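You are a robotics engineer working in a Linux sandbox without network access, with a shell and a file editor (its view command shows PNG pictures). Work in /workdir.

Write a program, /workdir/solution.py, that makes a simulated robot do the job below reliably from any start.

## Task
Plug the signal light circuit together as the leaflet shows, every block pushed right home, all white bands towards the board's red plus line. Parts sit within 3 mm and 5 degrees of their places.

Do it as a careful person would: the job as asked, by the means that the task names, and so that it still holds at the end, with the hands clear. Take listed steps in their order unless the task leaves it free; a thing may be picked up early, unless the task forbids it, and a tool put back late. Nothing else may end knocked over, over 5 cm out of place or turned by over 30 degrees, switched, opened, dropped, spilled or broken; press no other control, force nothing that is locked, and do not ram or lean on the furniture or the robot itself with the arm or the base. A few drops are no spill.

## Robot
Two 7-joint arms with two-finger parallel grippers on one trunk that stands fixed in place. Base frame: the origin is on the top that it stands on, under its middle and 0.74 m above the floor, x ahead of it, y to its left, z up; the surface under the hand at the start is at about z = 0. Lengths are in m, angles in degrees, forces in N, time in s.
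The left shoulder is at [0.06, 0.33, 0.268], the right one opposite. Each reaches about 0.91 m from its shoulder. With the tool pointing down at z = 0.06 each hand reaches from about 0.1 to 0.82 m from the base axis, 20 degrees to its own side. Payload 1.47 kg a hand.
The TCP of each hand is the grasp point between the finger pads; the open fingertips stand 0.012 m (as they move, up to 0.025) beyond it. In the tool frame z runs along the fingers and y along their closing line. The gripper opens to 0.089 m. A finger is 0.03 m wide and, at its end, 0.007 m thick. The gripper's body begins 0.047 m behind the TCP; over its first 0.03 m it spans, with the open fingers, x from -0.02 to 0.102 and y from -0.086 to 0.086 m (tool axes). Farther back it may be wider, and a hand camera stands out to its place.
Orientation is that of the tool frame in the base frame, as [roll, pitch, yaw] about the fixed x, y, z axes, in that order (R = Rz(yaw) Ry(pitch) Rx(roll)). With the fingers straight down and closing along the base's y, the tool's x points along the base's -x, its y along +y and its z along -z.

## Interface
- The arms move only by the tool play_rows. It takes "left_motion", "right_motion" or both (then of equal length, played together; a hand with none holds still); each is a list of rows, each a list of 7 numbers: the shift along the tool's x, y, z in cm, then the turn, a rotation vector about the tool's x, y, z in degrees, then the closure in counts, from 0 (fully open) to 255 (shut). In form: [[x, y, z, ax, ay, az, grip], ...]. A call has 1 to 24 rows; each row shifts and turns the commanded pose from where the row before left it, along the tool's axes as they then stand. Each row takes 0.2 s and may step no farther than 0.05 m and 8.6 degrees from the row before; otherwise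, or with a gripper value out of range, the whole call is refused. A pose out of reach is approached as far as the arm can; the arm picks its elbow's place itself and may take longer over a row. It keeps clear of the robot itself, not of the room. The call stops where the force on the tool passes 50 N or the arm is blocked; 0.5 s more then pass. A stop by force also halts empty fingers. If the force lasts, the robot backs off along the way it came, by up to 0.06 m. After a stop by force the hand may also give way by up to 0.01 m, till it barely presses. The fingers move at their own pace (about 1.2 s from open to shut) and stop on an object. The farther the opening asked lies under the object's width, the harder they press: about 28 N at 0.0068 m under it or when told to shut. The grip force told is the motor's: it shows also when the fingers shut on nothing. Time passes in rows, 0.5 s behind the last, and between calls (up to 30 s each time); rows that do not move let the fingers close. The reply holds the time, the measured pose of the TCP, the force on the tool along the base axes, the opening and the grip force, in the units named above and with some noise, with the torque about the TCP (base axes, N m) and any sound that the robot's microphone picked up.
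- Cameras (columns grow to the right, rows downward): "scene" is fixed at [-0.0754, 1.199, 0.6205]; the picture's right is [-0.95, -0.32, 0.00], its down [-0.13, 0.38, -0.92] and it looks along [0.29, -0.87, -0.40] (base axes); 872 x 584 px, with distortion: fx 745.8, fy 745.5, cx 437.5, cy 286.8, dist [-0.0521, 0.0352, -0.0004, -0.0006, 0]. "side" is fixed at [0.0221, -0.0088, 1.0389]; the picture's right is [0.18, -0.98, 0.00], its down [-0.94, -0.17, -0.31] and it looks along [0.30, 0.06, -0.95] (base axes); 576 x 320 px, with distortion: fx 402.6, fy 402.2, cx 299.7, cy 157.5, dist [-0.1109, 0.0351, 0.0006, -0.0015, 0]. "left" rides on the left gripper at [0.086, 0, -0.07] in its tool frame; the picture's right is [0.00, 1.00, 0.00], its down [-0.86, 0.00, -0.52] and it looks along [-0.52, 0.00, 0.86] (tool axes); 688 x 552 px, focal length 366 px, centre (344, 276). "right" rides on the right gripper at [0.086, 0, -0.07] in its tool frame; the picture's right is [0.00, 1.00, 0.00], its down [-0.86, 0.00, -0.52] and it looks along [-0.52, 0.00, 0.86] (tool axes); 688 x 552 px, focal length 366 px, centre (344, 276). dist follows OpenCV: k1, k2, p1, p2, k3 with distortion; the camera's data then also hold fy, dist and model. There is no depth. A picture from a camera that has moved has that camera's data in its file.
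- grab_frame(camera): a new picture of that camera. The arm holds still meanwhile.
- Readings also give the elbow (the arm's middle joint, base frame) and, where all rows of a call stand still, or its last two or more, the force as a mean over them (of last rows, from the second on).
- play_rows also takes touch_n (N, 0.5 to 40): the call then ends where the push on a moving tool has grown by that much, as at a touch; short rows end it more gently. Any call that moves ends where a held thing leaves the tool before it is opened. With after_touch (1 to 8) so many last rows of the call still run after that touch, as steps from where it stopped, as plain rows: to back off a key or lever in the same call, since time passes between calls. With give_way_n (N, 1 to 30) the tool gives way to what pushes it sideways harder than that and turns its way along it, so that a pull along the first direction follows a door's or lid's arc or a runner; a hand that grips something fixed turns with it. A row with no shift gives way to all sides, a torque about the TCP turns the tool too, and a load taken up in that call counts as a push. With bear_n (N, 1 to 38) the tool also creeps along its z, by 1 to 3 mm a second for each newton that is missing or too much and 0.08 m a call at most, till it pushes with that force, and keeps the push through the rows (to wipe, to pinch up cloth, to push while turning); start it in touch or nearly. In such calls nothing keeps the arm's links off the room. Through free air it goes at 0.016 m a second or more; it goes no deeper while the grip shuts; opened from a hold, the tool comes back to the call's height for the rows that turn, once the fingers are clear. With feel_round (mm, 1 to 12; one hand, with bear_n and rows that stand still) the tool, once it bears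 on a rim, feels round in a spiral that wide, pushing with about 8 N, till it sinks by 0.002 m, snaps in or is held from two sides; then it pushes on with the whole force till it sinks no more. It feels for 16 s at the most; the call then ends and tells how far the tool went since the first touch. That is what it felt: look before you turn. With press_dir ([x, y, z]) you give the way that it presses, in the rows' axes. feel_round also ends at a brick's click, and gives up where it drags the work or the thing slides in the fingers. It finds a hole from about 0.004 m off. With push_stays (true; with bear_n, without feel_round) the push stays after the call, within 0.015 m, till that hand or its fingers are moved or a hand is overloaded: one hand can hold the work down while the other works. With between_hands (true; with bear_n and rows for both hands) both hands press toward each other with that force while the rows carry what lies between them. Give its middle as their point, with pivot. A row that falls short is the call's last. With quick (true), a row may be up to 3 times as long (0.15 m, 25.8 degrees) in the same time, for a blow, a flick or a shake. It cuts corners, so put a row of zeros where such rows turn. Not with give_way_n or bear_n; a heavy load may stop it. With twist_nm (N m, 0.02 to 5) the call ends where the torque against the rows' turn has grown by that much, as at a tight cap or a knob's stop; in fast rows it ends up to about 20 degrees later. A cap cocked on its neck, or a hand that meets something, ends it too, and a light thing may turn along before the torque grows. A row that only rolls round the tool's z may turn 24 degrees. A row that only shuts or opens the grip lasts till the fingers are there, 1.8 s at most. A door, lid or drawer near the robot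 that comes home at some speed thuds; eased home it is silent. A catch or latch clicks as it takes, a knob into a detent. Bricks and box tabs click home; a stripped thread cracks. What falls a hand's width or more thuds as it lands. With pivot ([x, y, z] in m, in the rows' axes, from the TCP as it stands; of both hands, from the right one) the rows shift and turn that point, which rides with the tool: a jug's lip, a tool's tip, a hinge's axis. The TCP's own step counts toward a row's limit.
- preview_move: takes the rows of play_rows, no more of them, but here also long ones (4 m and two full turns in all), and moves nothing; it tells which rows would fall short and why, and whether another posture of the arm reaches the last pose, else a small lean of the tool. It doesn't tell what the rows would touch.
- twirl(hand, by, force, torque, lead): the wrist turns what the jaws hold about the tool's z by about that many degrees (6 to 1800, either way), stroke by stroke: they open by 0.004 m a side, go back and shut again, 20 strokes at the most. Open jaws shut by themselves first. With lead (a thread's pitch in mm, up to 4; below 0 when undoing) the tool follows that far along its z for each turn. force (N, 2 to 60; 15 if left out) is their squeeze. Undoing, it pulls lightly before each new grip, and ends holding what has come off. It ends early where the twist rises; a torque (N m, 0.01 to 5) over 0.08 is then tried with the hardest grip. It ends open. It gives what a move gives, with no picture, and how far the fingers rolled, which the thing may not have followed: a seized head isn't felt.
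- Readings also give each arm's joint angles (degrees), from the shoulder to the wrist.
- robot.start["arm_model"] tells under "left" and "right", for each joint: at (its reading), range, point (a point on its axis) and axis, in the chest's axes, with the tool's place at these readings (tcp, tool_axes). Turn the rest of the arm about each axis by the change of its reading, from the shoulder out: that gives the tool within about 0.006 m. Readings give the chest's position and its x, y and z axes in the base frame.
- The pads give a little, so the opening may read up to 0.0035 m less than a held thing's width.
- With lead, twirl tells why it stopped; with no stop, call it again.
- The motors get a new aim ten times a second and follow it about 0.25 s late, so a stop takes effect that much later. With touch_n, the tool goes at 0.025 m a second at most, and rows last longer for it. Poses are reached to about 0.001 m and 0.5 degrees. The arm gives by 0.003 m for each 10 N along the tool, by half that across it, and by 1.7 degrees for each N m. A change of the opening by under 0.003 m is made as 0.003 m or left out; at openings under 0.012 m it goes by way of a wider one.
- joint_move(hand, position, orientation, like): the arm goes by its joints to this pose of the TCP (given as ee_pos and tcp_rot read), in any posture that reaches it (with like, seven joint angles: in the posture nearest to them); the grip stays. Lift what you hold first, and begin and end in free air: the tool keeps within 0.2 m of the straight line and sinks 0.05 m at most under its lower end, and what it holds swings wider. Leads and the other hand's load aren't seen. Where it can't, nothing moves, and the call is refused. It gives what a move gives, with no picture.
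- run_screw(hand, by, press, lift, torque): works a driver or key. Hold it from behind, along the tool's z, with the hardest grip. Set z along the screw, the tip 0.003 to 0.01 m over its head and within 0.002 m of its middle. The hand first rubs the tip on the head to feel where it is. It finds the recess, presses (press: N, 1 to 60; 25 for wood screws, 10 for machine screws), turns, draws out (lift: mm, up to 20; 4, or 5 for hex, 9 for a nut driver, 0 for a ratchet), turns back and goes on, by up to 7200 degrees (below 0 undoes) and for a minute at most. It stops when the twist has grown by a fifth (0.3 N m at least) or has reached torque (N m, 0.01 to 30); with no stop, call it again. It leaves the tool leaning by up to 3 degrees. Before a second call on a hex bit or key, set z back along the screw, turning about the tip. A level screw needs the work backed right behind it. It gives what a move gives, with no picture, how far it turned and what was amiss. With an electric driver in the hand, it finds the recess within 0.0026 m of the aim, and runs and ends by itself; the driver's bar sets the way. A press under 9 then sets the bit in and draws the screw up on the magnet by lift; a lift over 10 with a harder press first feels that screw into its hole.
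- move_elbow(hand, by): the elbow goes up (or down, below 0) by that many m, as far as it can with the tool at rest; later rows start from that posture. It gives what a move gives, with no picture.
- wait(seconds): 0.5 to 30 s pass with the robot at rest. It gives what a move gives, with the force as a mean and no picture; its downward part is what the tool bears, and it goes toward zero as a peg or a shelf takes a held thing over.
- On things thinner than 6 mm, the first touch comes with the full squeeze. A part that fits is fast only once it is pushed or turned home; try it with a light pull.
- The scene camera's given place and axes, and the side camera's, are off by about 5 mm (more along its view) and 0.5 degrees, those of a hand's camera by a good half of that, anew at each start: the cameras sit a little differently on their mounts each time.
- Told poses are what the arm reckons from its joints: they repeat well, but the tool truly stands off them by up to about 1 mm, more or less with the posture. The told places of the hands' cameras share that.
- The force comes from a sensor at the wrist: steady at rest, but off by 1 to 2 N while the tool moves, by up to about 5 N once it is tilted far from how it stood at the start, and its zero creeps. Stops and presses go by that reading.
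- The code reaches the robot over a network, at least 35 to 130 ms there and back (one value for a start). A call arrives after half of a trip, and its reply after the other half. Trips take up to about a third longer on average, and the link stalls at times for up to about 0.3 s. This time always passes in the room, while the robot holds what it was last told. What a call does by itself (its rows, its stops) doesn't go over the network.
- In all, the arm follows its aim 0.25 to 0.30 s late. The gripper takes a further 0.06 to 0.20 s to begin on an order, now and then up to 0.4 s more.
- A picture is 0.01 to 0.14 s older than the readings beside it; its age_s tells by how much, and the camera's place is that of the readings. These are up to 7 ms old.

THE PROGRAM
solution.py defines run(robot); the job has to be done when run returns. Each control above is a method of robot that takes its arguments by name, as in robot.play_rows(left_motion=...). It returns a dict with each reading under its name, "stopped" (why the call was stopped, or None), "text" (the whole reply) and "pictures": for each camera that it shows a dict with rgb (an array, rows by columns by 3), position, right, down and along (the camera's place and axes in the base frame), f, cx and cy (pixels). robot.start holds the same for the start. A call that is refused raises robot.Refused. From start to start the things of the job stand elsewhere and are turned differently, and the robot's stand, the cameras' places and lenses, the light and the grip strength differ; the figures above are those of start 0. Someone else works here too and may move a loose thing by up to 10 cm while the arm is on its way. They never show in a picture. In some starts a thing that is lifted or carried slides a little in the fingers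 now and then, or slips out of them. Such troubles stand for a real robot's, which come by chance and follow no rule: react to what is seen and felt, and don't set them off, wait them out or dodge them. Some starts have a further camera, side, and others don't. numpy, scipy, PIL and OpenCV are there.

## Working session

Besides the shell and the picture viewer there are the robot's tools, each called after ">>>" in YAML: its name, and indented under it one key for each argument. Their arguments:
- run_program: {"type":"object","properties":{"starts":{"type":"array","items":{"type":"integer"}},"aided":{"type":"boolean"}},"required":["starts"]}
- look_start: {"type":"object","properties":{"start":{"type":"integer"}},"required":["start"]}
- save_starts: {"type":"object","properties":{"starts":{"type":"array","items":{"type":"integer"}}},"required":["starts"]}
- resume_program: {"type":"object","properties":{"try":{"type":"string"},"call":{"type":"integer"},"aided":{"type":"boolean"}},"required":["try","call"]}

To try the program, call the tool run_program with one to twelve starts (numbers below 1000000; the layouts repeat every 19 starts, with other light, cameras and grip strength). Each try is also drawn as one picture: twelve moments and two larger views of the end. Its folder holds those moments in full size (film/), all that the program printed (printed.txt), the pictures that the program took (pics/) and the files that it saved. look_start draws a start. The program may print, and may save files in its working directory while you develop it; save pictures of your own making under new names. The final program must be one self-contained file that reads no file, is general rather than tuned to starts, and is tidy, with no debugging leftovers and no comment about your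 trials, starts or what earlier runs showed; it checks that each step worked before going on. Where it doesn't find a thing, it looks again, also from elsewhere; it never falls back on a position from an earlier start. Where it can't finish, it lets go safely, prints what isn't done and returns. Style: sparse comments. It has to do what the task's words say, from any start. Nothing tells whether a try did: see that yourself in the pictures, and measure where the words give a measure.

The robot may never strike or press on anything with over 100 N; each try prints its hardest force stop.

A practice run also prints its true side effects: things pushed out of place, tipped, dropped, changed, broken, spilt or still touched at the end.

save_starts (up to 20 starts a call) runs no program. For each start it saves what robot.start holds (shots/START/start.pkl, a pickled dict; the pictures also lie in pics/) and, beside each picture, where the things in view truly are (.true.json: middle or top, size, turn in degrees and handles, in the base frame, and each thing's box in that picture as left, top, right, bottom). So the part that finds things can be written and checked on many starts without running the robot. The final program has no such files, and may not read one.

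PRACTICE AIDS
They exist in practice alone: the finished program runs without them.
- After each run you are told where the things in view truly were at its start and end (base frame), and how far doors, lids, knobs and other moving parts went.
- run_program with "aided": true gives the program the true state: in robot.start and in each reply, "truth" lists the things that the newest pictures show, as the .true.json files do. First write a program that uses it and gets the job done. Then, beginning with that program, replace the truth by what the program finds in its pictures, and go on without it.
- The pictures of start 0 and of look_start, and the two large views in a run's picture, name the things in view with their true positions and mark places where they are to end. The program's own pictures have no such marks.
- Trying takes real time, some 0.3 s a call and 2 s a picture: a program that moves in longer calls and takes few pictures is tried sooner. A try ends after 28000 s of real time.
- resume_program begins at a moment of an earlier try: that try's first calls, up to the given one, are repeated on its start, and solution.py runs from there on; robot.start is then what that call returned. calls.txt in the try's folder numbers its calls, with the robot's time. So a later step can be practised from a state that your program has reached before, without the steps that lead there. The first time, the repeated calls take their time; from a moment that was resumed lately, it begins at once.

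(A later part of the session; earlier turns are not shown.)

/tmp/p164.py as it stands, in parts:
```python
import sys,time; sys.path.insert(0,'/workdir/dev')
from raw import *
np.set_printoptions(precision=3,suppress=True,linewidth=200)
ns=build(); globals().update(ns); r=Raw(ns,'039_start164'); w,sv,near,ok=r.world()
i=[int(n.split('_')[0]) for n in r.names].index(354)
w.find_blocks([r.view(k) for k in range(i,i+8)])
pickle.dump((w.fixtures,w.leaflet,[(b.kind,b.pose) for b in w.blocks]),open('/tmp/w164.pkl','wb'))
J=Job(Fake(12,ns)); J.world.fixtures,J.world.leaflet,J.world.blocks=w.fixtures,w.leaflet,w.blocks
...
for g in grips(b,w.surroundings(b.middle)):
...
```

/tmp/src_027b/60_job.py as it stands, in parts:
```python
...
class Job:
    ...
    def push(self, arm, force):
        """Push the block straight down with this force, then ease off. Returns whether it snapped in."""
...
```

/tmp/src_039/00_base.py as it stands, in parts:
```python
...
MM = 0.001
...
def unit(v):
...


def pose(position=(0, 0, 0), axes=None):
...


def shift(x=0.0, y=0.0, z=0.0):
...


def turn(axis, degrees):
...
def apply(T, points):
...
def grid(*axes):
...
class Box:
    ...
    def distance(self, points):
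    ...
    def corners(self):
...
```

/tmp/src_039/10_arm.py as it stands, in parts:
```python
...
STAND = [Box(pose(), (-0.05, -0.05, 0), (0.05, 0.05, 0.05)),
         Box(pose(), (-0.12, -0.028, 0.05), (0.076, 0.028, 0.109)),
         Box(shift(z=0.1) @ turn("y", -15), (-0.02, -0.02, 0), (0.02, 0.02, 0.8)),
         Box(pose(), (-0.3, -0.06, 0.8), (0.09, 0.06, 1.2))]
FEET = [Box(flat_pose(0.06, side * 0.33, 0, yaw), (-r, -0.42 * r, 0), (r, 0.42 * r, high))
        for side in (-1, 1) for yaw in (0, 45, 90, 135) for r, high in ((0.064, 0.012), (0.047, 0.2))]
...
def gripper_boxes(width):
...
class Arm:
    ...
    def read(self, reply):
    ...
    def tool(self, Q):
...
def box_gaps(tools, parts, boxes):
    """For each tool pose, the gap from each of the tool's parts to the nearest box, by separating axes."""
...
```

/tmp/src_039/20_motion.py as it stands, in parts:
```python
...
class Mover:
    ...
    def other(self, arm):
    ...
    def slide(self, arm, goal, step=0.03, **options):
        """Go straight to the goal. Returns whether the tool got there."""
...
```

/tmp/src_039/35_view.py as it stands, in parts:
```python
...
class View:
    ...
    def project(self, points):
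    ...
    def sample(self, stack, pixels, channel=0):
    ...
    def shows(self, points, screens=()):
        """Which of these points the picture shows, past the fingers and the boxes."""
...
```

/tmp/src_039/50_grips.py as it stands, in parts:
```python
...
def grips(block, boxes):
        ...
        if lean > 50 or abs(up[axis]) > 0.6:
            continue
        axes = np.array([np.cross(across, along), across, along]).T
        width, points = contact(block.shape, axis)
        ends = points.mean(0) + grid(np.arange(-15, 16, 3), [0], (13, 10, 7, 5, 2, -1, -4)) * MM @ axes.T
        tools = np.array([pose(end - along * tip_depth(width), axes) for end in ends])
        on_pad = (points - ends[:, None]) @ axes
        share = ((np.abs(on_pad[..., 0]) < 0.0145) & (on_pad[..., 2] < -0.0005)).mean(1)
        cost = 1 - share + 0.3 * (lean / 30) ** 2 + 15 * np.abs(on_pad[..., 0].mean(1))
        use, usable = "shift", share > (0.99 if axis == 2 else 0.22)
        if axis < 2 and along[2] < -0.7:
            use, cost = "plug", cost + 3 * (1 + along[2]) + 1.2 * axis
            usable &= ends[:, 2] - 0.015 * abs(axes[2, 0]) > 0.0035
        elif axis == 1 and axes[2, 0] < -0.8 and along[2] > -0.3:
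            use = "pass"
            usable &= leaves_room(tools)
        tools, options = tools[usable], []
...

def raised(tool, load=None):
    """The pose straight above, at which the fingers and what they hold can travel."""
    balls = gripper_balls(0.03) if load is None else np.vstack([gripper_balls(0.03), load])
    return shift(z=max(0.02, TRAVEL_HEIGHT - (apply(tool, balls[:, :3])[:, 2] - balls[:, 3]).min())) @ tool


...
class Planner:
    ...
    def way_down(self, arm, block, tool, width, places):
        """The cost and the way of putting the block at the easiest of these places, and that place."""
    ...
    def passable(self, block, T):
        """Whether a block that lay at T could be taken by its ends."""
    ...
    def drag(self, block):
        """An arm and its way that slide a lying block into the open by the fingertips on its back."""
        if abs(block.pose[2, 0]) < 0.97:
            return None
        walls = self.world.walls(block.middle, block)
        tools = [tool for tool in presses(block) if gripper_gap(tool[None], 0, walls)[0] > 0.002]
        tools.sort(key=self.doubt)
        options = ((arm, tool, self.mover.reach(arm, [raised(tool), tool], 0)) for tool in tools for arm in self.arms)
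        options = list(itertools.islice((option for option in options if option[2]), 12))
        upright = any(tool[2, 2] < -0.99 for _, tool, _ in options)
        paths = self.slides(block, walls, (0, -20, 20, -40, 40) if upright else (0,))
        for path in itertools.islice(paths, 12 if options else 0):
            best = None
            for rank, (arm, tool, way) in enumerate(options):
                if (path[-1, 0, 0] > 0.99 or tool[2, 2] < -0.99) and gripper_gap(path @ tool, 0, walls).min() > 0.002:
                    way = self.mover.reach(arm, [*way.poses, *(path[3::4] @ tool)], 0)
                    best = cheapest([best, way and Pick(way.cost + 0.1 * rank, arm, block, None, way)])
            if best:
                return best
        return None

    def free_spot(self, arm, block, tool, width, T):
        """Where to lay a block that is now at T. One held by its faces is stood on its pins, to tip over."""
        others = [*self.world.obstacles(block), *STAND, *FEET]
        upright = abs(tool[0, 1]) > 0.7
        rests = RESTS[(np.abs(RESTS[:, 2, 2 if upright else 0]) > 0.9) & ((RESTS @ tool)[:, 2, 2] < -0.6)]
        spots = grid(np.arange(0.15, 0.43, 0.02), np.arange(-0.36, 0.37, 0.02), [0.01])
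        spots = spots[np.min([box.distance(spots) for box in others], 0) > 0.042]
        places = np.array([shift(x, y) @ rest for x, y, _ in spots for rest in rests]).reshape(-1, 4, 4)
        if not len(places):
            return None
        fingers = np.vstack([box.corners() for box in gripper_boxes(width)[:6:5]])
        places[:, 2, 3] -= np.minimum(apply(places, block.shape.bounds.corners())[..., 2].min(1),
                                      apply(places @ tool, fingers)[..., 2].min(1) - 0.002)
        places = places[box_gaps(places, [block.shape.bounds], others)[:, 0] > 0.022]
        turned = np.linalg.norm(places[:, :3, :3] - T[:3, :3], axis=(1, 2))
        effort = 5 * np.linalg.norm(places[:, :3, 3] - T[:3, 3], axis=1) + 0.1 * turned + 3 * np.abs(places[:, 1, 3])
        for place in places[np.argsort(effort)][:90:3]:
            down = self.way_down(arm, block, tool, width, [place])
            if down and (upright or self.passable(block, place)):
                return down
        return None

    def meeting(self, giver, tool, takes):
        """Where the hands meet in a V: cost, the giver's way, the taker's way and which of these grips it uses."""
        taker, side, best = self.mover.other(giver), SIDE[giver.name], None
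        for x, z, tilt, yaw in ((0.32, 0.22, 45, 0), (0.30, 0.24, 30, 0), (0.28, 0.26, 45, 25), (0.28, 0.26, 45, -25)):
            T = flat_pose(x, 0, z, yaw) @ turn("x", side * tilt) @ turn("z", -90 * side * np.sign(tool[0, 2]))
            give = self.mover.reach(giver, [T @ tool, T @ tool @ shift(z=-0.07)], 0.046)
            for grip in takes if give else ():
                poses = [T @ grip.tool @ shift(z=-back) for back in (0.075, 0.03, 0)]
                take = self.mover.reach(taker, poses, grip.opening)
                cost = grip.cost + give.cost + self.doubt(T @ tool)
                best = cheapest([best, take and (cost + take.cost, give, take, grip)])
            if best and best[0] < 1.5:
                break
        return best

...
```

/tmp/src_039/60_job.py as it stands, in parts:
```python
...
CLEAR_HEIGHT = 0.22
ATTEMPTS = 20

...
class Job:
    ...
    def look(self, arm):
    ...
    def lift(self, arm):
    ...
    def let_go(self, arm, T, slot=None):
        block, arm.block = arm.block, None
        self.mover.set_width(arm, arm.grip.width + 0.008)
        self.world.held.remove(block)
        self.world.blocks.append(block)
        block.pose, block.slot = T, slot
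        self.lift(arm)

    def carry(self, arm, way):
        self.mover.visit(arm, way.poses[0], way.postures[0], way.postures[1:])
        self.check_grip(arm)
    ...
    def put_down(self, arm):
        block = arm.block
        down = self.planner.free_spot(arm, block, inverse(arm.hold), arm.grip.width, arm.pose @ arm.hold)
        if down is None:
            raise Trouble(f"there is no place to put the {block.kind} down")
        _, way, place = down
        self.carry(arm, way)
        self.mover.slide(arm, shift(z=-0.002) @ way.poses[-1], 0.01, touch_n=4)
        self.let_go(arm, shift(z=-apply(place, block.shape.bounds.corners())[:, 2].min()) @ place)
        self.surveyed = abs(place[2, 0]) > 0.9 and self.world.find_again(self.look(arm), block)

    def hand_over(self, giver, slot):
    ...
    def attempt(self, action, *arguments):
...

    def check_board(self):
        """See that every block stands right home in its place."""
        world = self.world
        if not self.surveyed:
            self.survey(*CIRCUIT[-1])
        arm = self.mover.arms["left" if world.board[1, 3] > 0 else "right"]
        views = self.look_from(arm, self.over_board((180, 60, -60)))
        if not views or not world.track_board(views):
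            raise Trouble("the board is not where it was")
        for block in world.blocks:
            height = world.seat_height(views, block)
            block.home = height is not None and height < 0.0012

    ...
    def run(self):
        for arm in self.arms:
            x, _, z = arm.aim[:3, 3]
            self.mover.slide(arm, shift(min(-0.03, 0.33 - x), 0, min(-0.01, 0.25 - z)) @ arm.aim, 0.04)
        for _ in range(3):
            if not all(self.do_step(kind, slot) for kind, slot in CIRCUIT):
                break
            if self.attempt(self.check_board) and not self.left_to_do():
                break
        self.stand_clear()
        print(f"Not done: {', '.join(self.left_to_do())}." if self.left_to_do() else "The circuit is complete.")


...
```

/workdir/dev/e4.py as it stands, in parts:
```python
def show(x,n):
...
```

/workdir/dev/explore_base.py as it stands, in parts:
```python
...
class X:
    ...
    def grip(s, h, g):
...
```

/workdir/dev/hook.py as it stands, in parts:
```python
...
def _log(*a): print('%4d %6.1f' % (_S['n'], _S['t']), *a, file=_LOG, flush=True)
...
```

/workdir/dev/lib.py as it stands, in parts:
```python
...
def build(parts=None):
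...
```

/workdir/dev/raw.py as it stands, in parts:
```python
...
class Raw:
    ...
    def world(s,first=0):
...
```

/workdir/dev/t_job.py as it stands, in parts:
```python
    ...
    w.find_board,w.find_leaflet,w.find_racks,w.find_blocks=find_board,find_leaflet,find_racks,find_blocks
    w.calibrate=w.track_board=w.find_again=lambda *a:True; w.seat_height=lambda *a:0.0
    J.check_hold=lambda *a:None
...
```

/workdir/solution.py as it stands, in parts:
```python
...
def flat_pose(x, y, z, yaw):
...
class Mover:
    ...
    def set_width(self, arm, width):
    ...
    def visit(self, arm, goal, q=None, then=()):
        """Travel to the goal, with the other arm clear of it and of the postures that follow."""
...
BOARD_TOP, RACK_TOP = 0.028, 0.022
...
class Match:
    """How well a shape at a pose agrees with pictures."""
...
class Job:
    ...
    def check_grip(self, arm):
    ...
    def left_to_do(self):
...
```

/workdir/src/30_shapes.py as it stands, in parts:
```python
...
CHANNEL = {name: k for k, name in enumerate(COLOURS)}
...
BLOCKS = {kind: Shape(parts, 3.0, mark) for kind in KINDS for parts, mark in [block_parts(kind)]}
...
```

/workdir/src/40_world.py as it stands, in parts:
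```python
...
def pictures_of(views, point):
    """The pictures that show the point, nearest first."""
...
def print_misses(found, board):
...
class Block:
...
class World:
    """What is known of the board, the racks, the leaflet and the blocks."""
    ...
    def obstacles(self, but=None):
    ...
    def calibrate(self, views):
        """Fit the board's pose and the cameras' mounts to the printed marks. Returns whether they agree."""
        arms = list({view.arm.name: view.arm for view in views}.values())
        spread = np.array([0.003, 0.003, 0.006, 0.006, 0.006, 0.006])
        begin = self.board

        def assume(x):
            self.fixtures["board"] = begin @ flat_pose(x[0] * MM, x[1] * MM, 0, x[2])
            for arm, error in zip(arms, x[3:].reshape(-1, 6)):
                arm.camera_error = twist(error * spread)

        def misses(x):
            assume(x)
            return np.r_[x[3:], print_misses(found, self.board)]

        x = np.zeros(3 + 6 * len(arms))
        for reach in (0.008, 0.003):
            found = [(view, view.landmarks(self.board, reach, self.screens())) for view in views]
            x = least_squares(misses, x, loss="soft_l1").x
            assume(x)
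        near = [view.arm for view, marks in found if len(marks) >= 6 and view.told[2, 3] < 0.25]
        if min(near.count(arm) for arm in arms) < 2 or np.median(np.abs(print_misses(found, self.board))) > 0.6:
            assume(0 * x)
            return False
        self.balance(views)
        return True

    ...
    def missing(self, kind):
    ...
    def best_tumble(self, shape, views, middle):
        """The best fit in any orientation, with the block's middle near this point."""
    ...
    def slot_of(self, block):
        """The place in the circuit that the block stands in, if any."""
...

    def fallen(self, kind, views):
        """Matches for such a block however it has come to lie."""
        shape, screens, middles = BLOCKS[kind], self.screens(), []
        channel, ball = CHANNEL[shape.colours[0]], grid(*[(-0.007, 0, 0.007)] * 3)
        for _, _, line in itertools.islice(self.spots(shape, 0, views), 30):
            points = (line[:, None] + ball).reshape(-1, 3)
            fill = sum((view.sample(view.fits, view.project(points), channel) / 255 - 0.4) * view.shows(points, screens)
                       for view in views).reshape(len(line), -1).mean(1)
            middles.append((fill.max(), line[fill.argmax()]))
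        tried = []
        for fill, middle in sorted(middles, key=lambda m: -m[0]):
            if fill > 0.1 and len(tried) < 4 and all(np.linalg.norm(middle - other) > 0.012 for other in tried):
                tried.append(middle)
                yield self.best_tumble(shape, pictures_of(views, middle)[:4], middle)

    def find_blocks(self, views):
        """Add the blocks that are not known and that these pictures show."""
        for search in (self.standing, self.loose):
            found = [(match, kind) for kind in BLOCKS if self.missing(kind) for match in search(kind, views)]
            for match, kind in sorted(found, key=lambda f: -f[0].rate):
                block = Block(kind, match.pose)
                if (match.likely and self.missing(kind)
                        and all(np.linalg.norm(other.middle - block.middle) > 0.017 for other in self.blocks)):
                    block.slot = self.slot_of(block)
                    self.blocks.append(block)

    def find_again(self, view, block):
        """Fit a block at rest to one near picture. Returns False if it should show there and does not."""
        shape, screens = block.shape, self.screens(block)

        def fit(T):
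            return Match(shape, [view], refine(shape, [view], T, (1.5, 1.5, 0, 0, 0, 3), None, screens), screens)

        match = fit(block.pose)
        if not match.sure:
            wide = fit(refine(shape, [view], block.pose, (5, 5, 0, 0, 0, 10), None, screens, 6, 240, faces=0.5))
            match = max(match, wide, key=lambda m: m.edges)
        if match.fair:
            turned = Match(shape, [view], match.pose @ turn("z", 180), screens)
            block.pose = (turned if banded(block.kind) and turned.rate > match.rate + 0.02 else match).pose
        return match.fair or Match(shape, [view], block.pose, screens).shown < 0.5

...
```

View /tmp/m2.png

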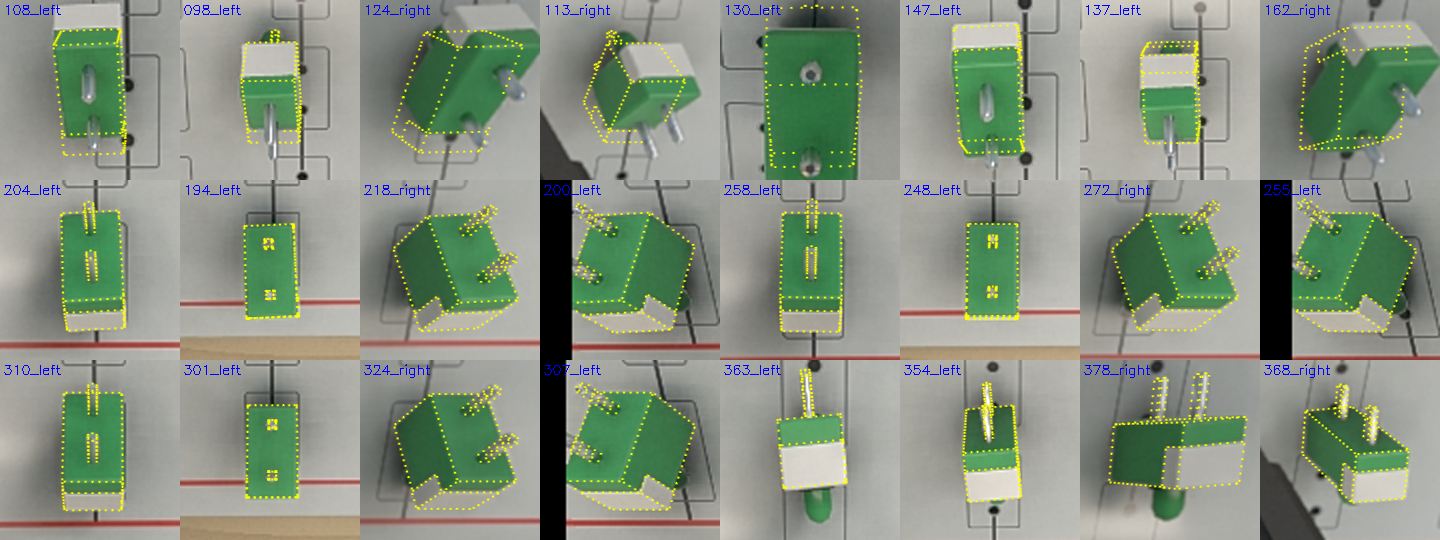

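```bash
cd /workdir && python3 - <<'E'
p='src/40_world.py'; s=open(p).read()
old=s[s.index('    def fallen(self, kind, views):'):s.index('    def find_again(self')]
new='''    def fallen(self, kind, views):
        """Matches for such a block however it has come to lie."""
        shape, screens, tried = BLOCKS[kind], self.screens(), []
        channel, ball = CHANNEL[shape.colours[0]], grid(*[(-0.007, 0, 0.007)] * 3)

        def fullest(middles):
            points = (middles[:, None] + ball).reshape(-1, 3)
            fill = sum((view.sample(view.fits, view.project(points), channel) / 255 - 0.4) * view.shows(points, screens)
                       for view in views).reshape(len(middles), -1).mean(1)
            return fill.max(), middles[fill.argmax()]

        places = [fullest(line) for _, _, line in itertools.islice(self.spots(shape, 0, views), 30)]
        for fill, middle in sorted(places, key=lambda place: -place[0]):
            if fill > 0.1 and len(tried) < 4:
                middle = fullest(fullest(middle + ball)[1] + 0.4 * ball)[1]
                if all(np.linalg.norm(middle - other) > 0.008 for other in tried):
                    tried.append(middle)
                    yield self.best_tumble(shape, pictures_of(views, middle)[:4], middle)

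    def search(self, matches, views):
        return [(match.rate, match, kind) for kind in BLOCKS if self.missing(kind) for match in matches(kind, views)]

    def adopt(self, found, edges=0.0):
        for _, match, kind in sorted(found, key=lambda f: -f[0]):
            block = Block(kind, match.pose)
            if (match.likely and match.edges > edges and self.missing(kind)
                    and all(np.linalg.norm(other.middle - block.middle) > 0.017 for other in self.blocks)):
                block.slot = self.slot_of(block)
                self.blocks.append(block)

    def find_blocks(self, views):
        """Add the blocks that are not known and that these pictures show."""
        self.adopt(self.search(self.standing, views))
        level = self.search(self.loose, views)
        self.adopt(level, 0.42)
        fallen = [(rate - 0.03, match, kind) for rate, match, kind in self.search(self.fallen, views)]
        self.adopt(level + [found for found in fallen if found[1].edges > 0.34])

'''
s=s.replace(old,new)
s=s.replace("np.median(np.abs(print_misses(found, self.board))) > 0.6:","np.median(np.abs(print_misses(found, self.board))) > 1.5:")
open(p,'w').write(s)

p='src/50_grips.py'; s=open(p).read()
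old=s[s.index('    def free_spot(self'):s.index('    def meeting(self')]
new='''    def free_spot(self, arm, block, tool, width, T):
        """Where to lay a block that is now at T."""
        others = [*self.world.obstacles(block), *STAND, *FEET]
        spots = grid(np.arange(0.15, 0.43, 0.02), np.arange(-0.36, 0.37, 0.02), [0.01])
        spots = spots[np.min([box.distance(spots) for box in others], 0) > 0.042]
        rests, fingers = lay_downs(tool), np.vstack([box.corners() for box in gripper_boxes(width + 0.008)[:6:5]])
        rests[:, 2, 3] -= np.minimum(apply(rests, block.shape.points)[..., 2].min(1),
                                     apply(rests @ tool, fingers)[..., 2].min(1) - 0.002)
        places = np.array([shift(x, y) @ rest for x, y, _ in spots for rest in rests]).reshape(-1, 4, 4)
        if not len(places):
            return None
        places = places[box_gaps(places, [block.shape.bounds], others)[:, 0] > 0.022]
        turned = np.linalg.norm(places[:, :3, :3] - T[:3, :3], axis=(1, 2))
        effort = 5 * np.linalg.norm(places[:, :3, 3] - T[:3, 3], axis=1) + 0.1 * turned + 3 * np.abs(places[:, 1, 3])
        for place in places[np.argsort(effort)][:180:3]:
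            down = self.way_down(arm, block, tool, width, [place])
            if down and (not on_its_side(place) or self.passable(block, place)):
                return down
        return None

'''
s=s.replace(old,new)
s=s.replace('''def raised(tool, load=None):''','''def on_its_side(T):
    return abs(T[2, 0]) > 0.97


def lay_downs(tool):
    """Turns that put a held block on its side or, failing that, tilt it so far that it tips over that way."""
    back, found = -tool[:3, 2], []
    for side in np.array([(1.0, 0, 0), (-1.0, 0, 0)]):
        if back @ side > -0.2:
            up = side if back @ side > 0.6 else 0.77 * back + 0.64 * unit(side - (back @ side) * back)
            level = turn("zy", (-math.degrees(math.atan2(up[1], up[0])), -math.degrees(math.acos(unit(up)[2]))))
            found += [turn("z", yaw) @ level for yaw in range(0, 360, 15)]
    return np.array(found)


def raised(tool, load=None):''')
s=s.replace('''        if abs(block.pose[2, 0]) < 0.97:
''','''        if not on_its_side(block.pose):
''')
open(p,'w').write(s)

p='src/60_job.py'; s=open(p).read()
s=s.replace('''        block.pose, block.slot = T, slot
        self.lift(arm)
''','''        block.pose, block.slot = T, slot
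        if slot is None:
            self.mover.slide(arm, arm.aim @ shift(z=-0.035), 0.01, touch_n=10)
        self.lift(arm)
''')
s=s.replace('''        self.mover.slide(arm, shift(z=-0.002) @ way.poses[-1], 0.01, touch_n=4)
        self.let_go(arm, shift(z=-apply(place, block.shape.bounds.corners())[:, 2].min()) @ place)
        self.surveyed = abs(place[2, 0]) > 0.9 and self.world.find_again(self.look(arm), block)
''','''        self.mover.slide(arm, shift(z=-0.001) @ way.poses[-1], 0.01, touch_n=4)
        self.let_go(arm, shift(z=-apply(place, block.shape.points)[:, 2].min()) @ place)
        self.surveyed = on_its_side(place) and self.world.find_again(self.look(arm), block)
''')
s=s.replace("ATTEMPTS = 20","ATTEMPTS = 32")
s=s.replace('''    def check_board(self):
        """See that every block stands right home in its place."""''','''    def check_board(self, limit):
        """See that every block stands in its place, and no higher than the limit."""''')
s=s.replace("height is not None and height < 0.0012","height is not None and height < limit")
s=s.replace('''        for _ in range(3):
            if not all(self.do_step''','''        # The first check is stricter than pictures can tell: a block in doubt gets another push.
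        for limit in (1.2 * MM, 2.2 * MM, 2.2 * MM):
            if not all(self.do_step''')
s=s.replace("self.attempt(self.check_board) and","self.attempt(self.check_board, limit) and")
open(p,'w').write(s)
E
OMP_NUM_THREADS=1 python3 /tmp/r164.py; OMP_NUM_THREADS=1 python3 /tmp/p164.py
```

```text
True [0.336 0.07  0.028] 1728 [889, 822, 940, 889, 940, 889, 940, 936, 848, 1355]
098 12
  level up [ 0.001  0.681 -0.732] e0.47 b0.86 m0.86 s4.00 score 2145 rate 0.316
  fallen [0.326 0.085 0.031] up [-0.039 -0.333  0.942] e0.31 b0.68 m0.68 s3.89 score 1207 rate 0.195
  fallen [0.332 0.085 0.056] up [ 0.001  0.681 -0.732] e0.47 b0.86 m0.86 s4.00 score 2145 rate 0.316
  time 4.12418270111084
137 12
  level up [-0.012  0.679 -0.734] e0.51 b0.90 m0.90 s4.00 score 2196 rate 0.362
  fallen [0.332 0.085 0.056] up [-0.012  0.679 -0.734] e0.51 b0.90 m0.90 s4.00 score 2196 rate 0.362
  time 2.2818667888641357
194 12
  level up [-0.009  0.622 -0.783] e0.50 b0.91 m0.91 s3.92 score 2408 rate 0.373
  fallen [0.377 0.095 0.056] up [-0.009  0.622 -0.783] e0.50 b0.91 m0.91 s3.92 score 2408 rate 0.373
  time 2.127598524093628
248 12
  level up [-0.018  0.666 -0.746] e0.47 b0.91 m0.91 s3.91 score 2306 rate 0.359
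  fallen [0.372 0.096 0.056] up [-0.018  0.666 -0.746] e0.47 b0.91 m0.91 s3.91 score 2306 rate 0.359
  time 2.177452564239502
301 12
  level up [0.074 0.179 0.981] e0.27 b0.87 m0.87 s3.94 score 1823 rate 0.299
  fallen [0.378 0.096 0.056] up [-0.016  0.609 -0.793] e0.46 b0.91 m0.91 s3.95 score 2288 rate 0.360
  time 2.218363046646118
354 12
  level up [0. 1. 0.] e0.55 b0.80 m0.80 s4.00 score 2036 rate 0.323
  fallen [0.345 0.095 0.046] up [-0.011  1.     0.014] e0.58 b0.87 m0.87 s3.84 score 2118 rate 0.357
  time 2.2292282581329346
[[-0.091 -0.     0.996  0.345]
 [ 0.996 -0.     0.091  0.095]
 [ 0.     1.     0.     0.046]
 [ 0.     0.     0.     1.   ]]
shift 5.3 0.021 [ 0.704  0.064 -0.707] [-0.704 -0.064 -0.707] [(np.float64(0.6), np.float64(3.7)), (np.float64(0.5), np.float64(0.1))]
shift 5.0 0.021 [ 0.704  0.064 -0.707] [0.704 0.064 0.707] [(np.float64(0.6), np.float64(0.1)), (np.float64(0.6), np.float64(3.9))]
shift 4.6 0.021 [ 0.498  0.045 -0.866] [-0.862 -0.079 -0.5  ] [(np.float64(0.4), np.float64(0.1)), (np.float64(0.2), np.float64(0.1))]
shift 4.6 0.021 [ 0.498  0.045 -0.866] [0.862 0.079 0.5  ] [(np.float64(0.3), np.float64(0.1)), (np.float64(0.3), np.float64(0.2))]
shift 4.3 0.021 [ 0.258  0.024 -0.966] [-0.962 -0.088 -0.259] [(np.float64(0.2), np.float64(0.2)), (np.float64(0.1), np.float64(0.8))]
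shift 4.3 0.021 [ 0.258  0.024 -0.966] [0.962 0.088 0.259] [(np.float64(0.1), np.float64(0.1)), (np.float64(0.2), np.float64(0.2))]
shift 4.1 0.021 [ 0.  0. -1.] [-0.996 -0.091 -0.   ] [(np.float64(0.2), np.float64(0.2)), (np.float64(0.0), np.float64(1.2))]
shift 4.1 0.021 [ 0.  0. -1.] [0.996 0.091 0.   ] [(np.float64(0.1), np.float64(0.1)), (np.float64(0.1), np.float64(0.5))]
shift 4.3 0.021 [-0.258 -0.024 -0.966] [-0.962 -0.088  0.259] [(np.float64(0.2), np.float64(0.2)), (np.float64(0.1), np.float64(0.7))]
shift 4.3 0.021 [-0.258 -0.024 -0.966] [ 0.962  0.088 -0.259] [(np.float64(0.1), np.float64(0.1)), (np.float64(0.2), np.float64(0.6))]
shift 4.6 0.021 [-0.498 -0.045 -0.866] [-0.862 -0.079  0.5  ] [(np.float64(0.2), np.float64(0.2)), (np.float64(0.2), np.float64(0.8))]
shift 4.6 0.021 [-0.498 -0.045 -0.866] [ 0.862  0.079 -0.5  ] [(np.float64(0.1), np.float64(0.1)), (np.float64(0.3), np.float64(3.0))]
plug 2.4 0.021 [-0.704 -0.064 -0.707] [-0.704 -0.064  0.707] [(np.float64(1.0), None), (np.float64(1.0), None)]
shift 4.4 0.0507 [ 0.045 -0.498 -0.866] [-0.079  0.862 -0.5  ] [(np.float64(0.3), np.float64(0.3)), (np.float64(0.2), np.float64(0.1))]
shift 4.4 0.0507 [ 0.045 -0.498 -0.866] [ 0.079 -0.862  0.5  ] [(np.float64(0.4), None), (np.float64(0.3), None)]
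shift 4.1 0.0507 [ 0.024 -0.258 -0.966] [-0.088  0.962 -0.259] [(np.float64(0.1), np.float64(0.3)), (np.float64(0.1), np.float64(0.1))]
shift 4.1 0.0507 [ 0.024 -0.258 -0.966] [ 0.088 -0.962  0.259] [(np.float64(0.2), None), (np.float64(0.2), None)]
shift 4.0 0.0507 [ 0. -0. -1.] [-0.091  0.996 -0.   ] [(np.float64(0.1), np.float64(0.3)), (np.float64(0.1), np.float64(0.1))]
shift 4.0 0.0507 [ 0. -0. -1.] [ 0.091 -0.996  0.   ] [(np.float64(0.1), np.float64(3.4)), (np.float64(0.2), np.float64(0.6))]
shift 4.1 0.0507 [-0.024  0.258 -0.966] [-0.088  0.962  0.259] [(np.float64(0.1), None), (np.float64(0.1), None)]
shift 4.1 0.0507 [-0.024  0.258 -0.966] [ 0.088 -0.962 -0.259] [(np.float64(0.1), np.float64(5.1)), (np.float64(0.2), np.float64(0.3))]
shift 4.4 0.0507 [-0.045  0.498 -0.866] [-0.079  0.862  0.5  ] [(np.float64(0.1), None), (np.float64(0.3), None)]
shift 4.4 0.0507 [-0.045  0.498 -0.866] [ 0.079 -0.862 -0.5  ] [(np.float64(0.1), np.float64(0.3)), (np.float64(0.4), np.float64(0.1))]
(np.float64(4.19768570935258), 'shift')
```

```bash
cd /workdir && python3 - <<'E'
p='src/40_world.py'; s=open(p).read()
old=s[s.index('    def search(self'):s.index('    def find_again(self')]
new='''    def search(self, matches, views, doubt=0.0):
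        return [(match.rate + match.edges - doubt, match, kind)
                for kind in BLOCKS if self.missing(kind) for match in matches(kind, views)]

    def adopt(self, found, edges=0.0):
        for _, match, kind in sorted(found, key=lambda f: -f[0]):
            block = Block(kind, match.pose)
            if (match.likely and match.edges > edges and self.missing(kind)
                    and all(np.linalg.norm(other.middle - block.middle) > 0.017 for other in self.blocks)):
                block.slot = self.slot_of(block)
                self.blocks.append(block)

    def find_blocks(self, views):
        """Add the blocks that are not known and that these pictures show."""
        self.adopt(self.search(self.standing, views))
        level = self.search(self.loose, views)
        self.adopt(level, 0.42)
        self.adopt(level + [found for found in self.search(self.fallen, views, 0.1) if found[1].edges > 0.34])

'''
s=s.replace(old,new); open(p,'w').write(s)
p='src/50_grips.py'; s=open(p).read()
s=s.replace("cost = 1 - share + 0.3 * (lean / 30) ** 2 + 15 * np.abs(on_pad[..., 0].mean(1))","cost = 1 - share + 0.3 * (lean / 30) ** 2 + 15 * np.abs(on_pad[..., 0].mean(1)) + 0.5 * (axis == 2)")
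open(p,'w').write(s)
E
cat > dev/hook_drop.py <<'E'


# ---- DEV: injected drops
_rng = np.random.default_rng(); _D = dict(n=0, last=None)
_carry = Job.carry
def _drop(self, arm, why):
    _D['n'] += 1; _D['last'] = len(self.left_to_do())
    _log('DROP', why, arm.name, arm.block.kind, (arm.pose @ arm.hold)[:3, 3])
    self.mover.set_width(arm, arm.grip.width + 0.025); self.mover.set_width(arm, 0); self.check_grip(arm)
def _carry2(self, arm, way):
    caller = _sys._getframe(1).f_code.co_name
    may = _D['last'] != len(self.left_to_do()) and caller != 'put_down'
    if may and arm.pose[2, 3] > 0.2 and _rng.random() < 0.7: _drop(self, arm, 'after pass')
    if may and caller == 'plug' and _rng.random() < 0.45:
        goal = flat_pose(*_rng.uniform(-0.05, 0.05, 2), _rng.uniform(0.0, 0.06), 0) @ way.poses[0] @ turn('z', _rng.uniform(-30, 30)) @ turn('x', _rng.uniform(-20, 20)) @ turn('y', _rng.uniform(-25, 10))
        self.mover.visit(arm, goal); _drop(self, arm, 'over board')
    _carry(self, arm, way)
    if may and caller == 'hand_over' and _rng.random() < 0.3: _drop(self, arm, 'before pass')
Job.carry = _carry2
_fb = World.find_blocks
def _fb2(self, views):
    t = _time.time(); _fb(self, views)
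    _log(' found', views[0].index, len(self.blocks), 'missing', [k for k in BLOCKS if self.missing(k)], '%.0fs' % (_time.time() - t))
    for b in self.blocks:
        if not b.slot and (b.middle[2] > 0.036 or abs(b.pose[2, 0]) < 0.97) and not (b.pose[2, 2] > 0.99 and abs(b.pose[2, 3] - RACK_TOP) < 0.001):
            m = Match(b.shape, pictures_of(views, b.middle)[:4], b.pose, self.screens(b))
            _log('  odd', b.kind, b.middle, 'up', b.pose[2, :3].round(2), 'e%.2f b%.2f m%.2f s%.2f' % (m.edges, m.body, m.mark, m.shown))
World.find_blocks = _fb2
E
cat > dev/build.sh <<'E'
#!/bin/bash
# build.sh [dev|drop]
cd /workdir; cat src/*.py > solution.py
if [ -n "$1" ]; then cat dev/hook.py >> solution.py; fi
if [ "$1" = drop ]; then cat dev/hook_drop.py >> solution.py; fi
python3 -c "import ast;ast.parse(open('/workdir/solution.py').read())"
E
sed -i 's/    w.calibrate=w.track_board=/    w.balance=w.calibrate=w.track_board=/' dev/t_job.py
OMP_NUM_THREADS=1 python3 /tmp/r164.py | grep level; (time OMP_NUM_THREADS=1 timeout 500 python3 dev/t_survey.py 0 > /tmp/s0.txt 2>&1 &  OMP_NUM_THREADS=1 timeout 500 python3 dev/t_survey.py 1 > /tmp/s1.txt 2>&1; wait); cat /tmp/s0.txt /tmp/s1.txt | wc -l;  cat /tmp/s0.txt /tmp/s1.txt | sed -E 's/clip [0-9.]+ \[[^]]*\] \[[^]]*\]//' | grep -vE "True 12 *$" | cut -c1-200
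```

```text
  level up [ 0.001  0.681 -0.732] e0.47 b0.86 m0.86 s4.00 score 2145 rate 0.316
  level up [-0.012  0.679 -0.734] e0.51 b0.90 m0.90 s4.00 score 2196 rate 0.362
  level up [-0.009  0.622 -0.783] e0.50 b0.91 m0.91 s3.92 score 2408 rate 0.373
  level up [-0.018  0.666 -0.746] e0.47 b0.91 m0.91 s3.91 score 2306 rate 0.359
  level up [-0.016  0.609 -0.793] e0.46 b0.91 m0.91 s3.95 score 2288 rate 0.360
  level up [0. 1. 0.] e0.55 b0.80 m0.80 s4.00 score 2036 rate 0.323
68
018_start3 True 12  yellow button(up) e0.62 b0.56 m0.88 s3.0
018_start7 True 12  red button(up) e0.57 b0.59 m0.94 s4.0; yellow button(up) e0.56 b0.44 m0.76 s4.0
019_start1 True 12  red button(up) e0.56 b0.54 m0.93 s3.0; yellow button(up) e0.59 b0.45 m0.84 s4.0
019_start11 True 12  red button(up) e0.61 b0.47 m0.96 s3.5
019_start5 True 12  red button(up) e0.56 b0.45 m0.93 s3.4; yellow button(up) e0.52 b0.52 m0.88 s3.9
019_start9 True 12  resistor(up) e0.65 b0.56 m0.53 s3.6; battery(up) e0.55 b0.53 m0.77 s3.3
020_start13 True 12  yellow button(up) e0.60 b0.57 m0.84 s3.6; red button(up) e0.57 b0.51 m0.93 s3.0
020_start15 True 12  resistor(up) e0.68 b0.57 m0.56 s4.0; red button(up) e0.62 b0.47 m0.95 s3.5; yellow button(up) e0.57 b0.48 m0.86 s4.0
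020_start17 True 12  red button(up) e0.57 b0.50 m0.94 s3.5; yellow button(up) e0.52 b0.54 m0.86 s4.0
021_start100 True 12  red button(up) e0.61 b0.51 m0.95 s3.3; yellow button(up) e0.57 b0.57 m0.91 s4.0
021_start102 True 12  yellow button(up) e0.60 b0.57 m0.86 s4.0
021_start104 True 12  battery(up) e0.54 b0.60 m0.80 s3.2
021_start106 True 12  yellow button(up) e0.56 b0.58 m0.89 s4.0; red button(up) e0.60 b0.43 m0.96 s3.4
021_start108 True 12  yellow button(up) e0.59 b0.56 m0.86 s3.6; red button(up) e0.56 b0.47 m0.92 s3.0
023_start119 True 12  red button(up) e0.59 b0.51 m0.94 s3.4; yellow button(up) e0.54 b0.53 m0.86 s4.0
027_start121 True 12  yellow button(up) e0.60 b0.58 m0.86 s4.0
027_start123 True 12  resistor(up) e0.62 b0.59 m0.55 s3.6
027_start125 True 12  red button(up) e0.55 b0.45 m0.94 s3.5
027_start127 True 12  red button(up) e0.55 b0.53 m0.91 s3.0
027_start129 True 12  red button(up) e0.59 b0.57 m0.94 s3.5; battery(up) e0.54 b0.59 m0.80 s3.4; yellow button(up) e0.53 b0.54 m0.85 s4.0
027_start131 True 12  red button(up) e0.60 b0.51 m0.96 s3.8
028_start133 True 12  battery(up) e0.55 b0.57 m0.75 s3.6
028_start135 True 12  red button(up) e0.51 b0.51 m0.91 s3.4; yellow button(up) e0.55 b0.43 m0.75 s4.0
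028_start137 True 12  yellow button(up) e0.62 b0.50 m0.87 s3.6
028_start146 True 12  yellow button(up) e0.59 b0.58 m0.87 s3.6; red button(up) e0.55 b0.55 m0.93 s3.0
036_start152 True 12  battery(up) e0.57 b0.59 m0.79 s3.4; yellow button(up) e0.55 b0.59 m0.87 s4.0
036_start154 True 12  red button(up) e0.55 b0.51 m0.92 s3.3; yellow button(up) e0.58 b0.39 m0.77 s4.0
036_start156 True 12  yellow button(up) e0.61 b0.49 m0.88 s3.3
038_start1938 True 12  battery(up) e0.52 b0.58 m0.76 s3.5
038_start2166 True 12  battery(up) e0.52 b0.59 m0.78 s3.3
040_start164 True 12  yellow button(up) e0.57 b0.60 m0.88 s4.0; red button(up) e0.58 b0.45 m0.95 s3.3
018_start4 True 12  yellow button(up) e0.61 b0.52 m0.87 s3.4
018_start8 True 12  red button(up) e0.52 b0.53 m0.94 s4.0
019_start10 True 12  red button(up) e0.59 b0.44 m0.95 s3.6; yellow button(up) e0.51 b0.60 m0.87 s4.0
019_start2 True 12  red button(up) e0.57 b0.51 m0.94 s3.5; yellow button(up) e0.62 b0.39 m0.79 s4.0
020_start12 True 12  red button(up) e0.56 b0.44 m0.95 s3.5
020_start14 True 12  resistor(up) e0.67 b0.57 m0.58 s4.0; yellow button(up) e0.55 b0.58 m0.90 s4.0
020_start16 True 12  red button(up) e0.57 b0.53 m0.93 s3.0; yellow button(up) e0.60 b0.47 m0.87 s3.4
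021_start105 True 12  red button(up) e0.58 b0.49 m0.95 s3.6
021_start107 True 12  red button(up) e0.57 b0.50 m0.95 s3.6
021_start109 True 12  resistor(up) e0.67 b0.56 m0.60 s4.0; yellow button(up) e0.57 b0.48 m0.88 s3.9
027_start124 False 12  red button(up) e0.38 b0.42 m0.90 s3.5; yellow button(up) e0.34 b0.49 m0.86 s3.8
027_start126 True 12  yellow button(up) e0.56 b0.56 m0.87 s4.0; red button(up) e0.54 b0.44 m0.95 s3.6
027_start128 True 12  resistor(up) e0.69 b0.59 m0.59 s4.0; yellow button(up) e0.55 b0.52 m0.90 s3.9
027_start130 True 12  yellow button(up) e0.58 b0.49 m0.86 s3.3; red button(up) e0.53 b0.51 m0.91 s3.0
028_start132 True 12  battery(up) e0.63 b0.59 m0.89 s2.0
028_start134 True 12  yellow button(up) e0.58 b0.53 m0.81 s4.0
028_start136 True 12  yellow button(up) e0.55 b0.53 m0.84 s3.3; red button(up) e0.47 b0.58 m0.91 s3.4
028_start138 True 12  red button(up) e0.61 b0.43 m0.93 s3.2; yellow button(up) e0.59 b0.49 m0.89 s4.0
028_start143 True 12  red button(up) e0.63 b0.47 m0.97 s3.5; yellow button(up) e0.58 b0.54 m0.92 s4.0
036_start150 True 12  red button(up) e0.56 b0.53 m0.94 s3.7
036_start153 True 12  yellow button(up) e0.62 b0.50 m0.84 s3.9; red button(up) e0.57 b0.59 m0.95 s3.0
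036_start155 True 12  yellow button(up) e0.61 b0.56 m0.90 s3.2
036_start157 True 12  red button(up) e0.61 b0.43 m0.96 s3.6
036_start159 True 12  red button(up) e0.52 b0.59 m0.94 s4.0; yellow button(up) e0.51 b0.52 m0.78 s4.0
038_start2071 True 12  battery(up) e0.55 b0.57 m0.78 s3.4; yellow button(up) e0.54 b0.57 m0.86 s4.0
038_start2185 True 12  green button(up) e0.52 b0.59 m0.66 s2.0
040_start163 True 12  red button(up) e0.55 b0.49 m0.95 s3.6
040_start169 True 12  red button(up) e0.63 b0.46 m0.97 s3.4; yellow button(up) e0.54 b0.53 m0.94 s3.9; FIX board 1.7 0.0
real	4m3.503s
user	3m59.675s
sys	0m1.164s
```

```bash
cd /workdir && dev/build.sh drop
```

```text
(no output)
```

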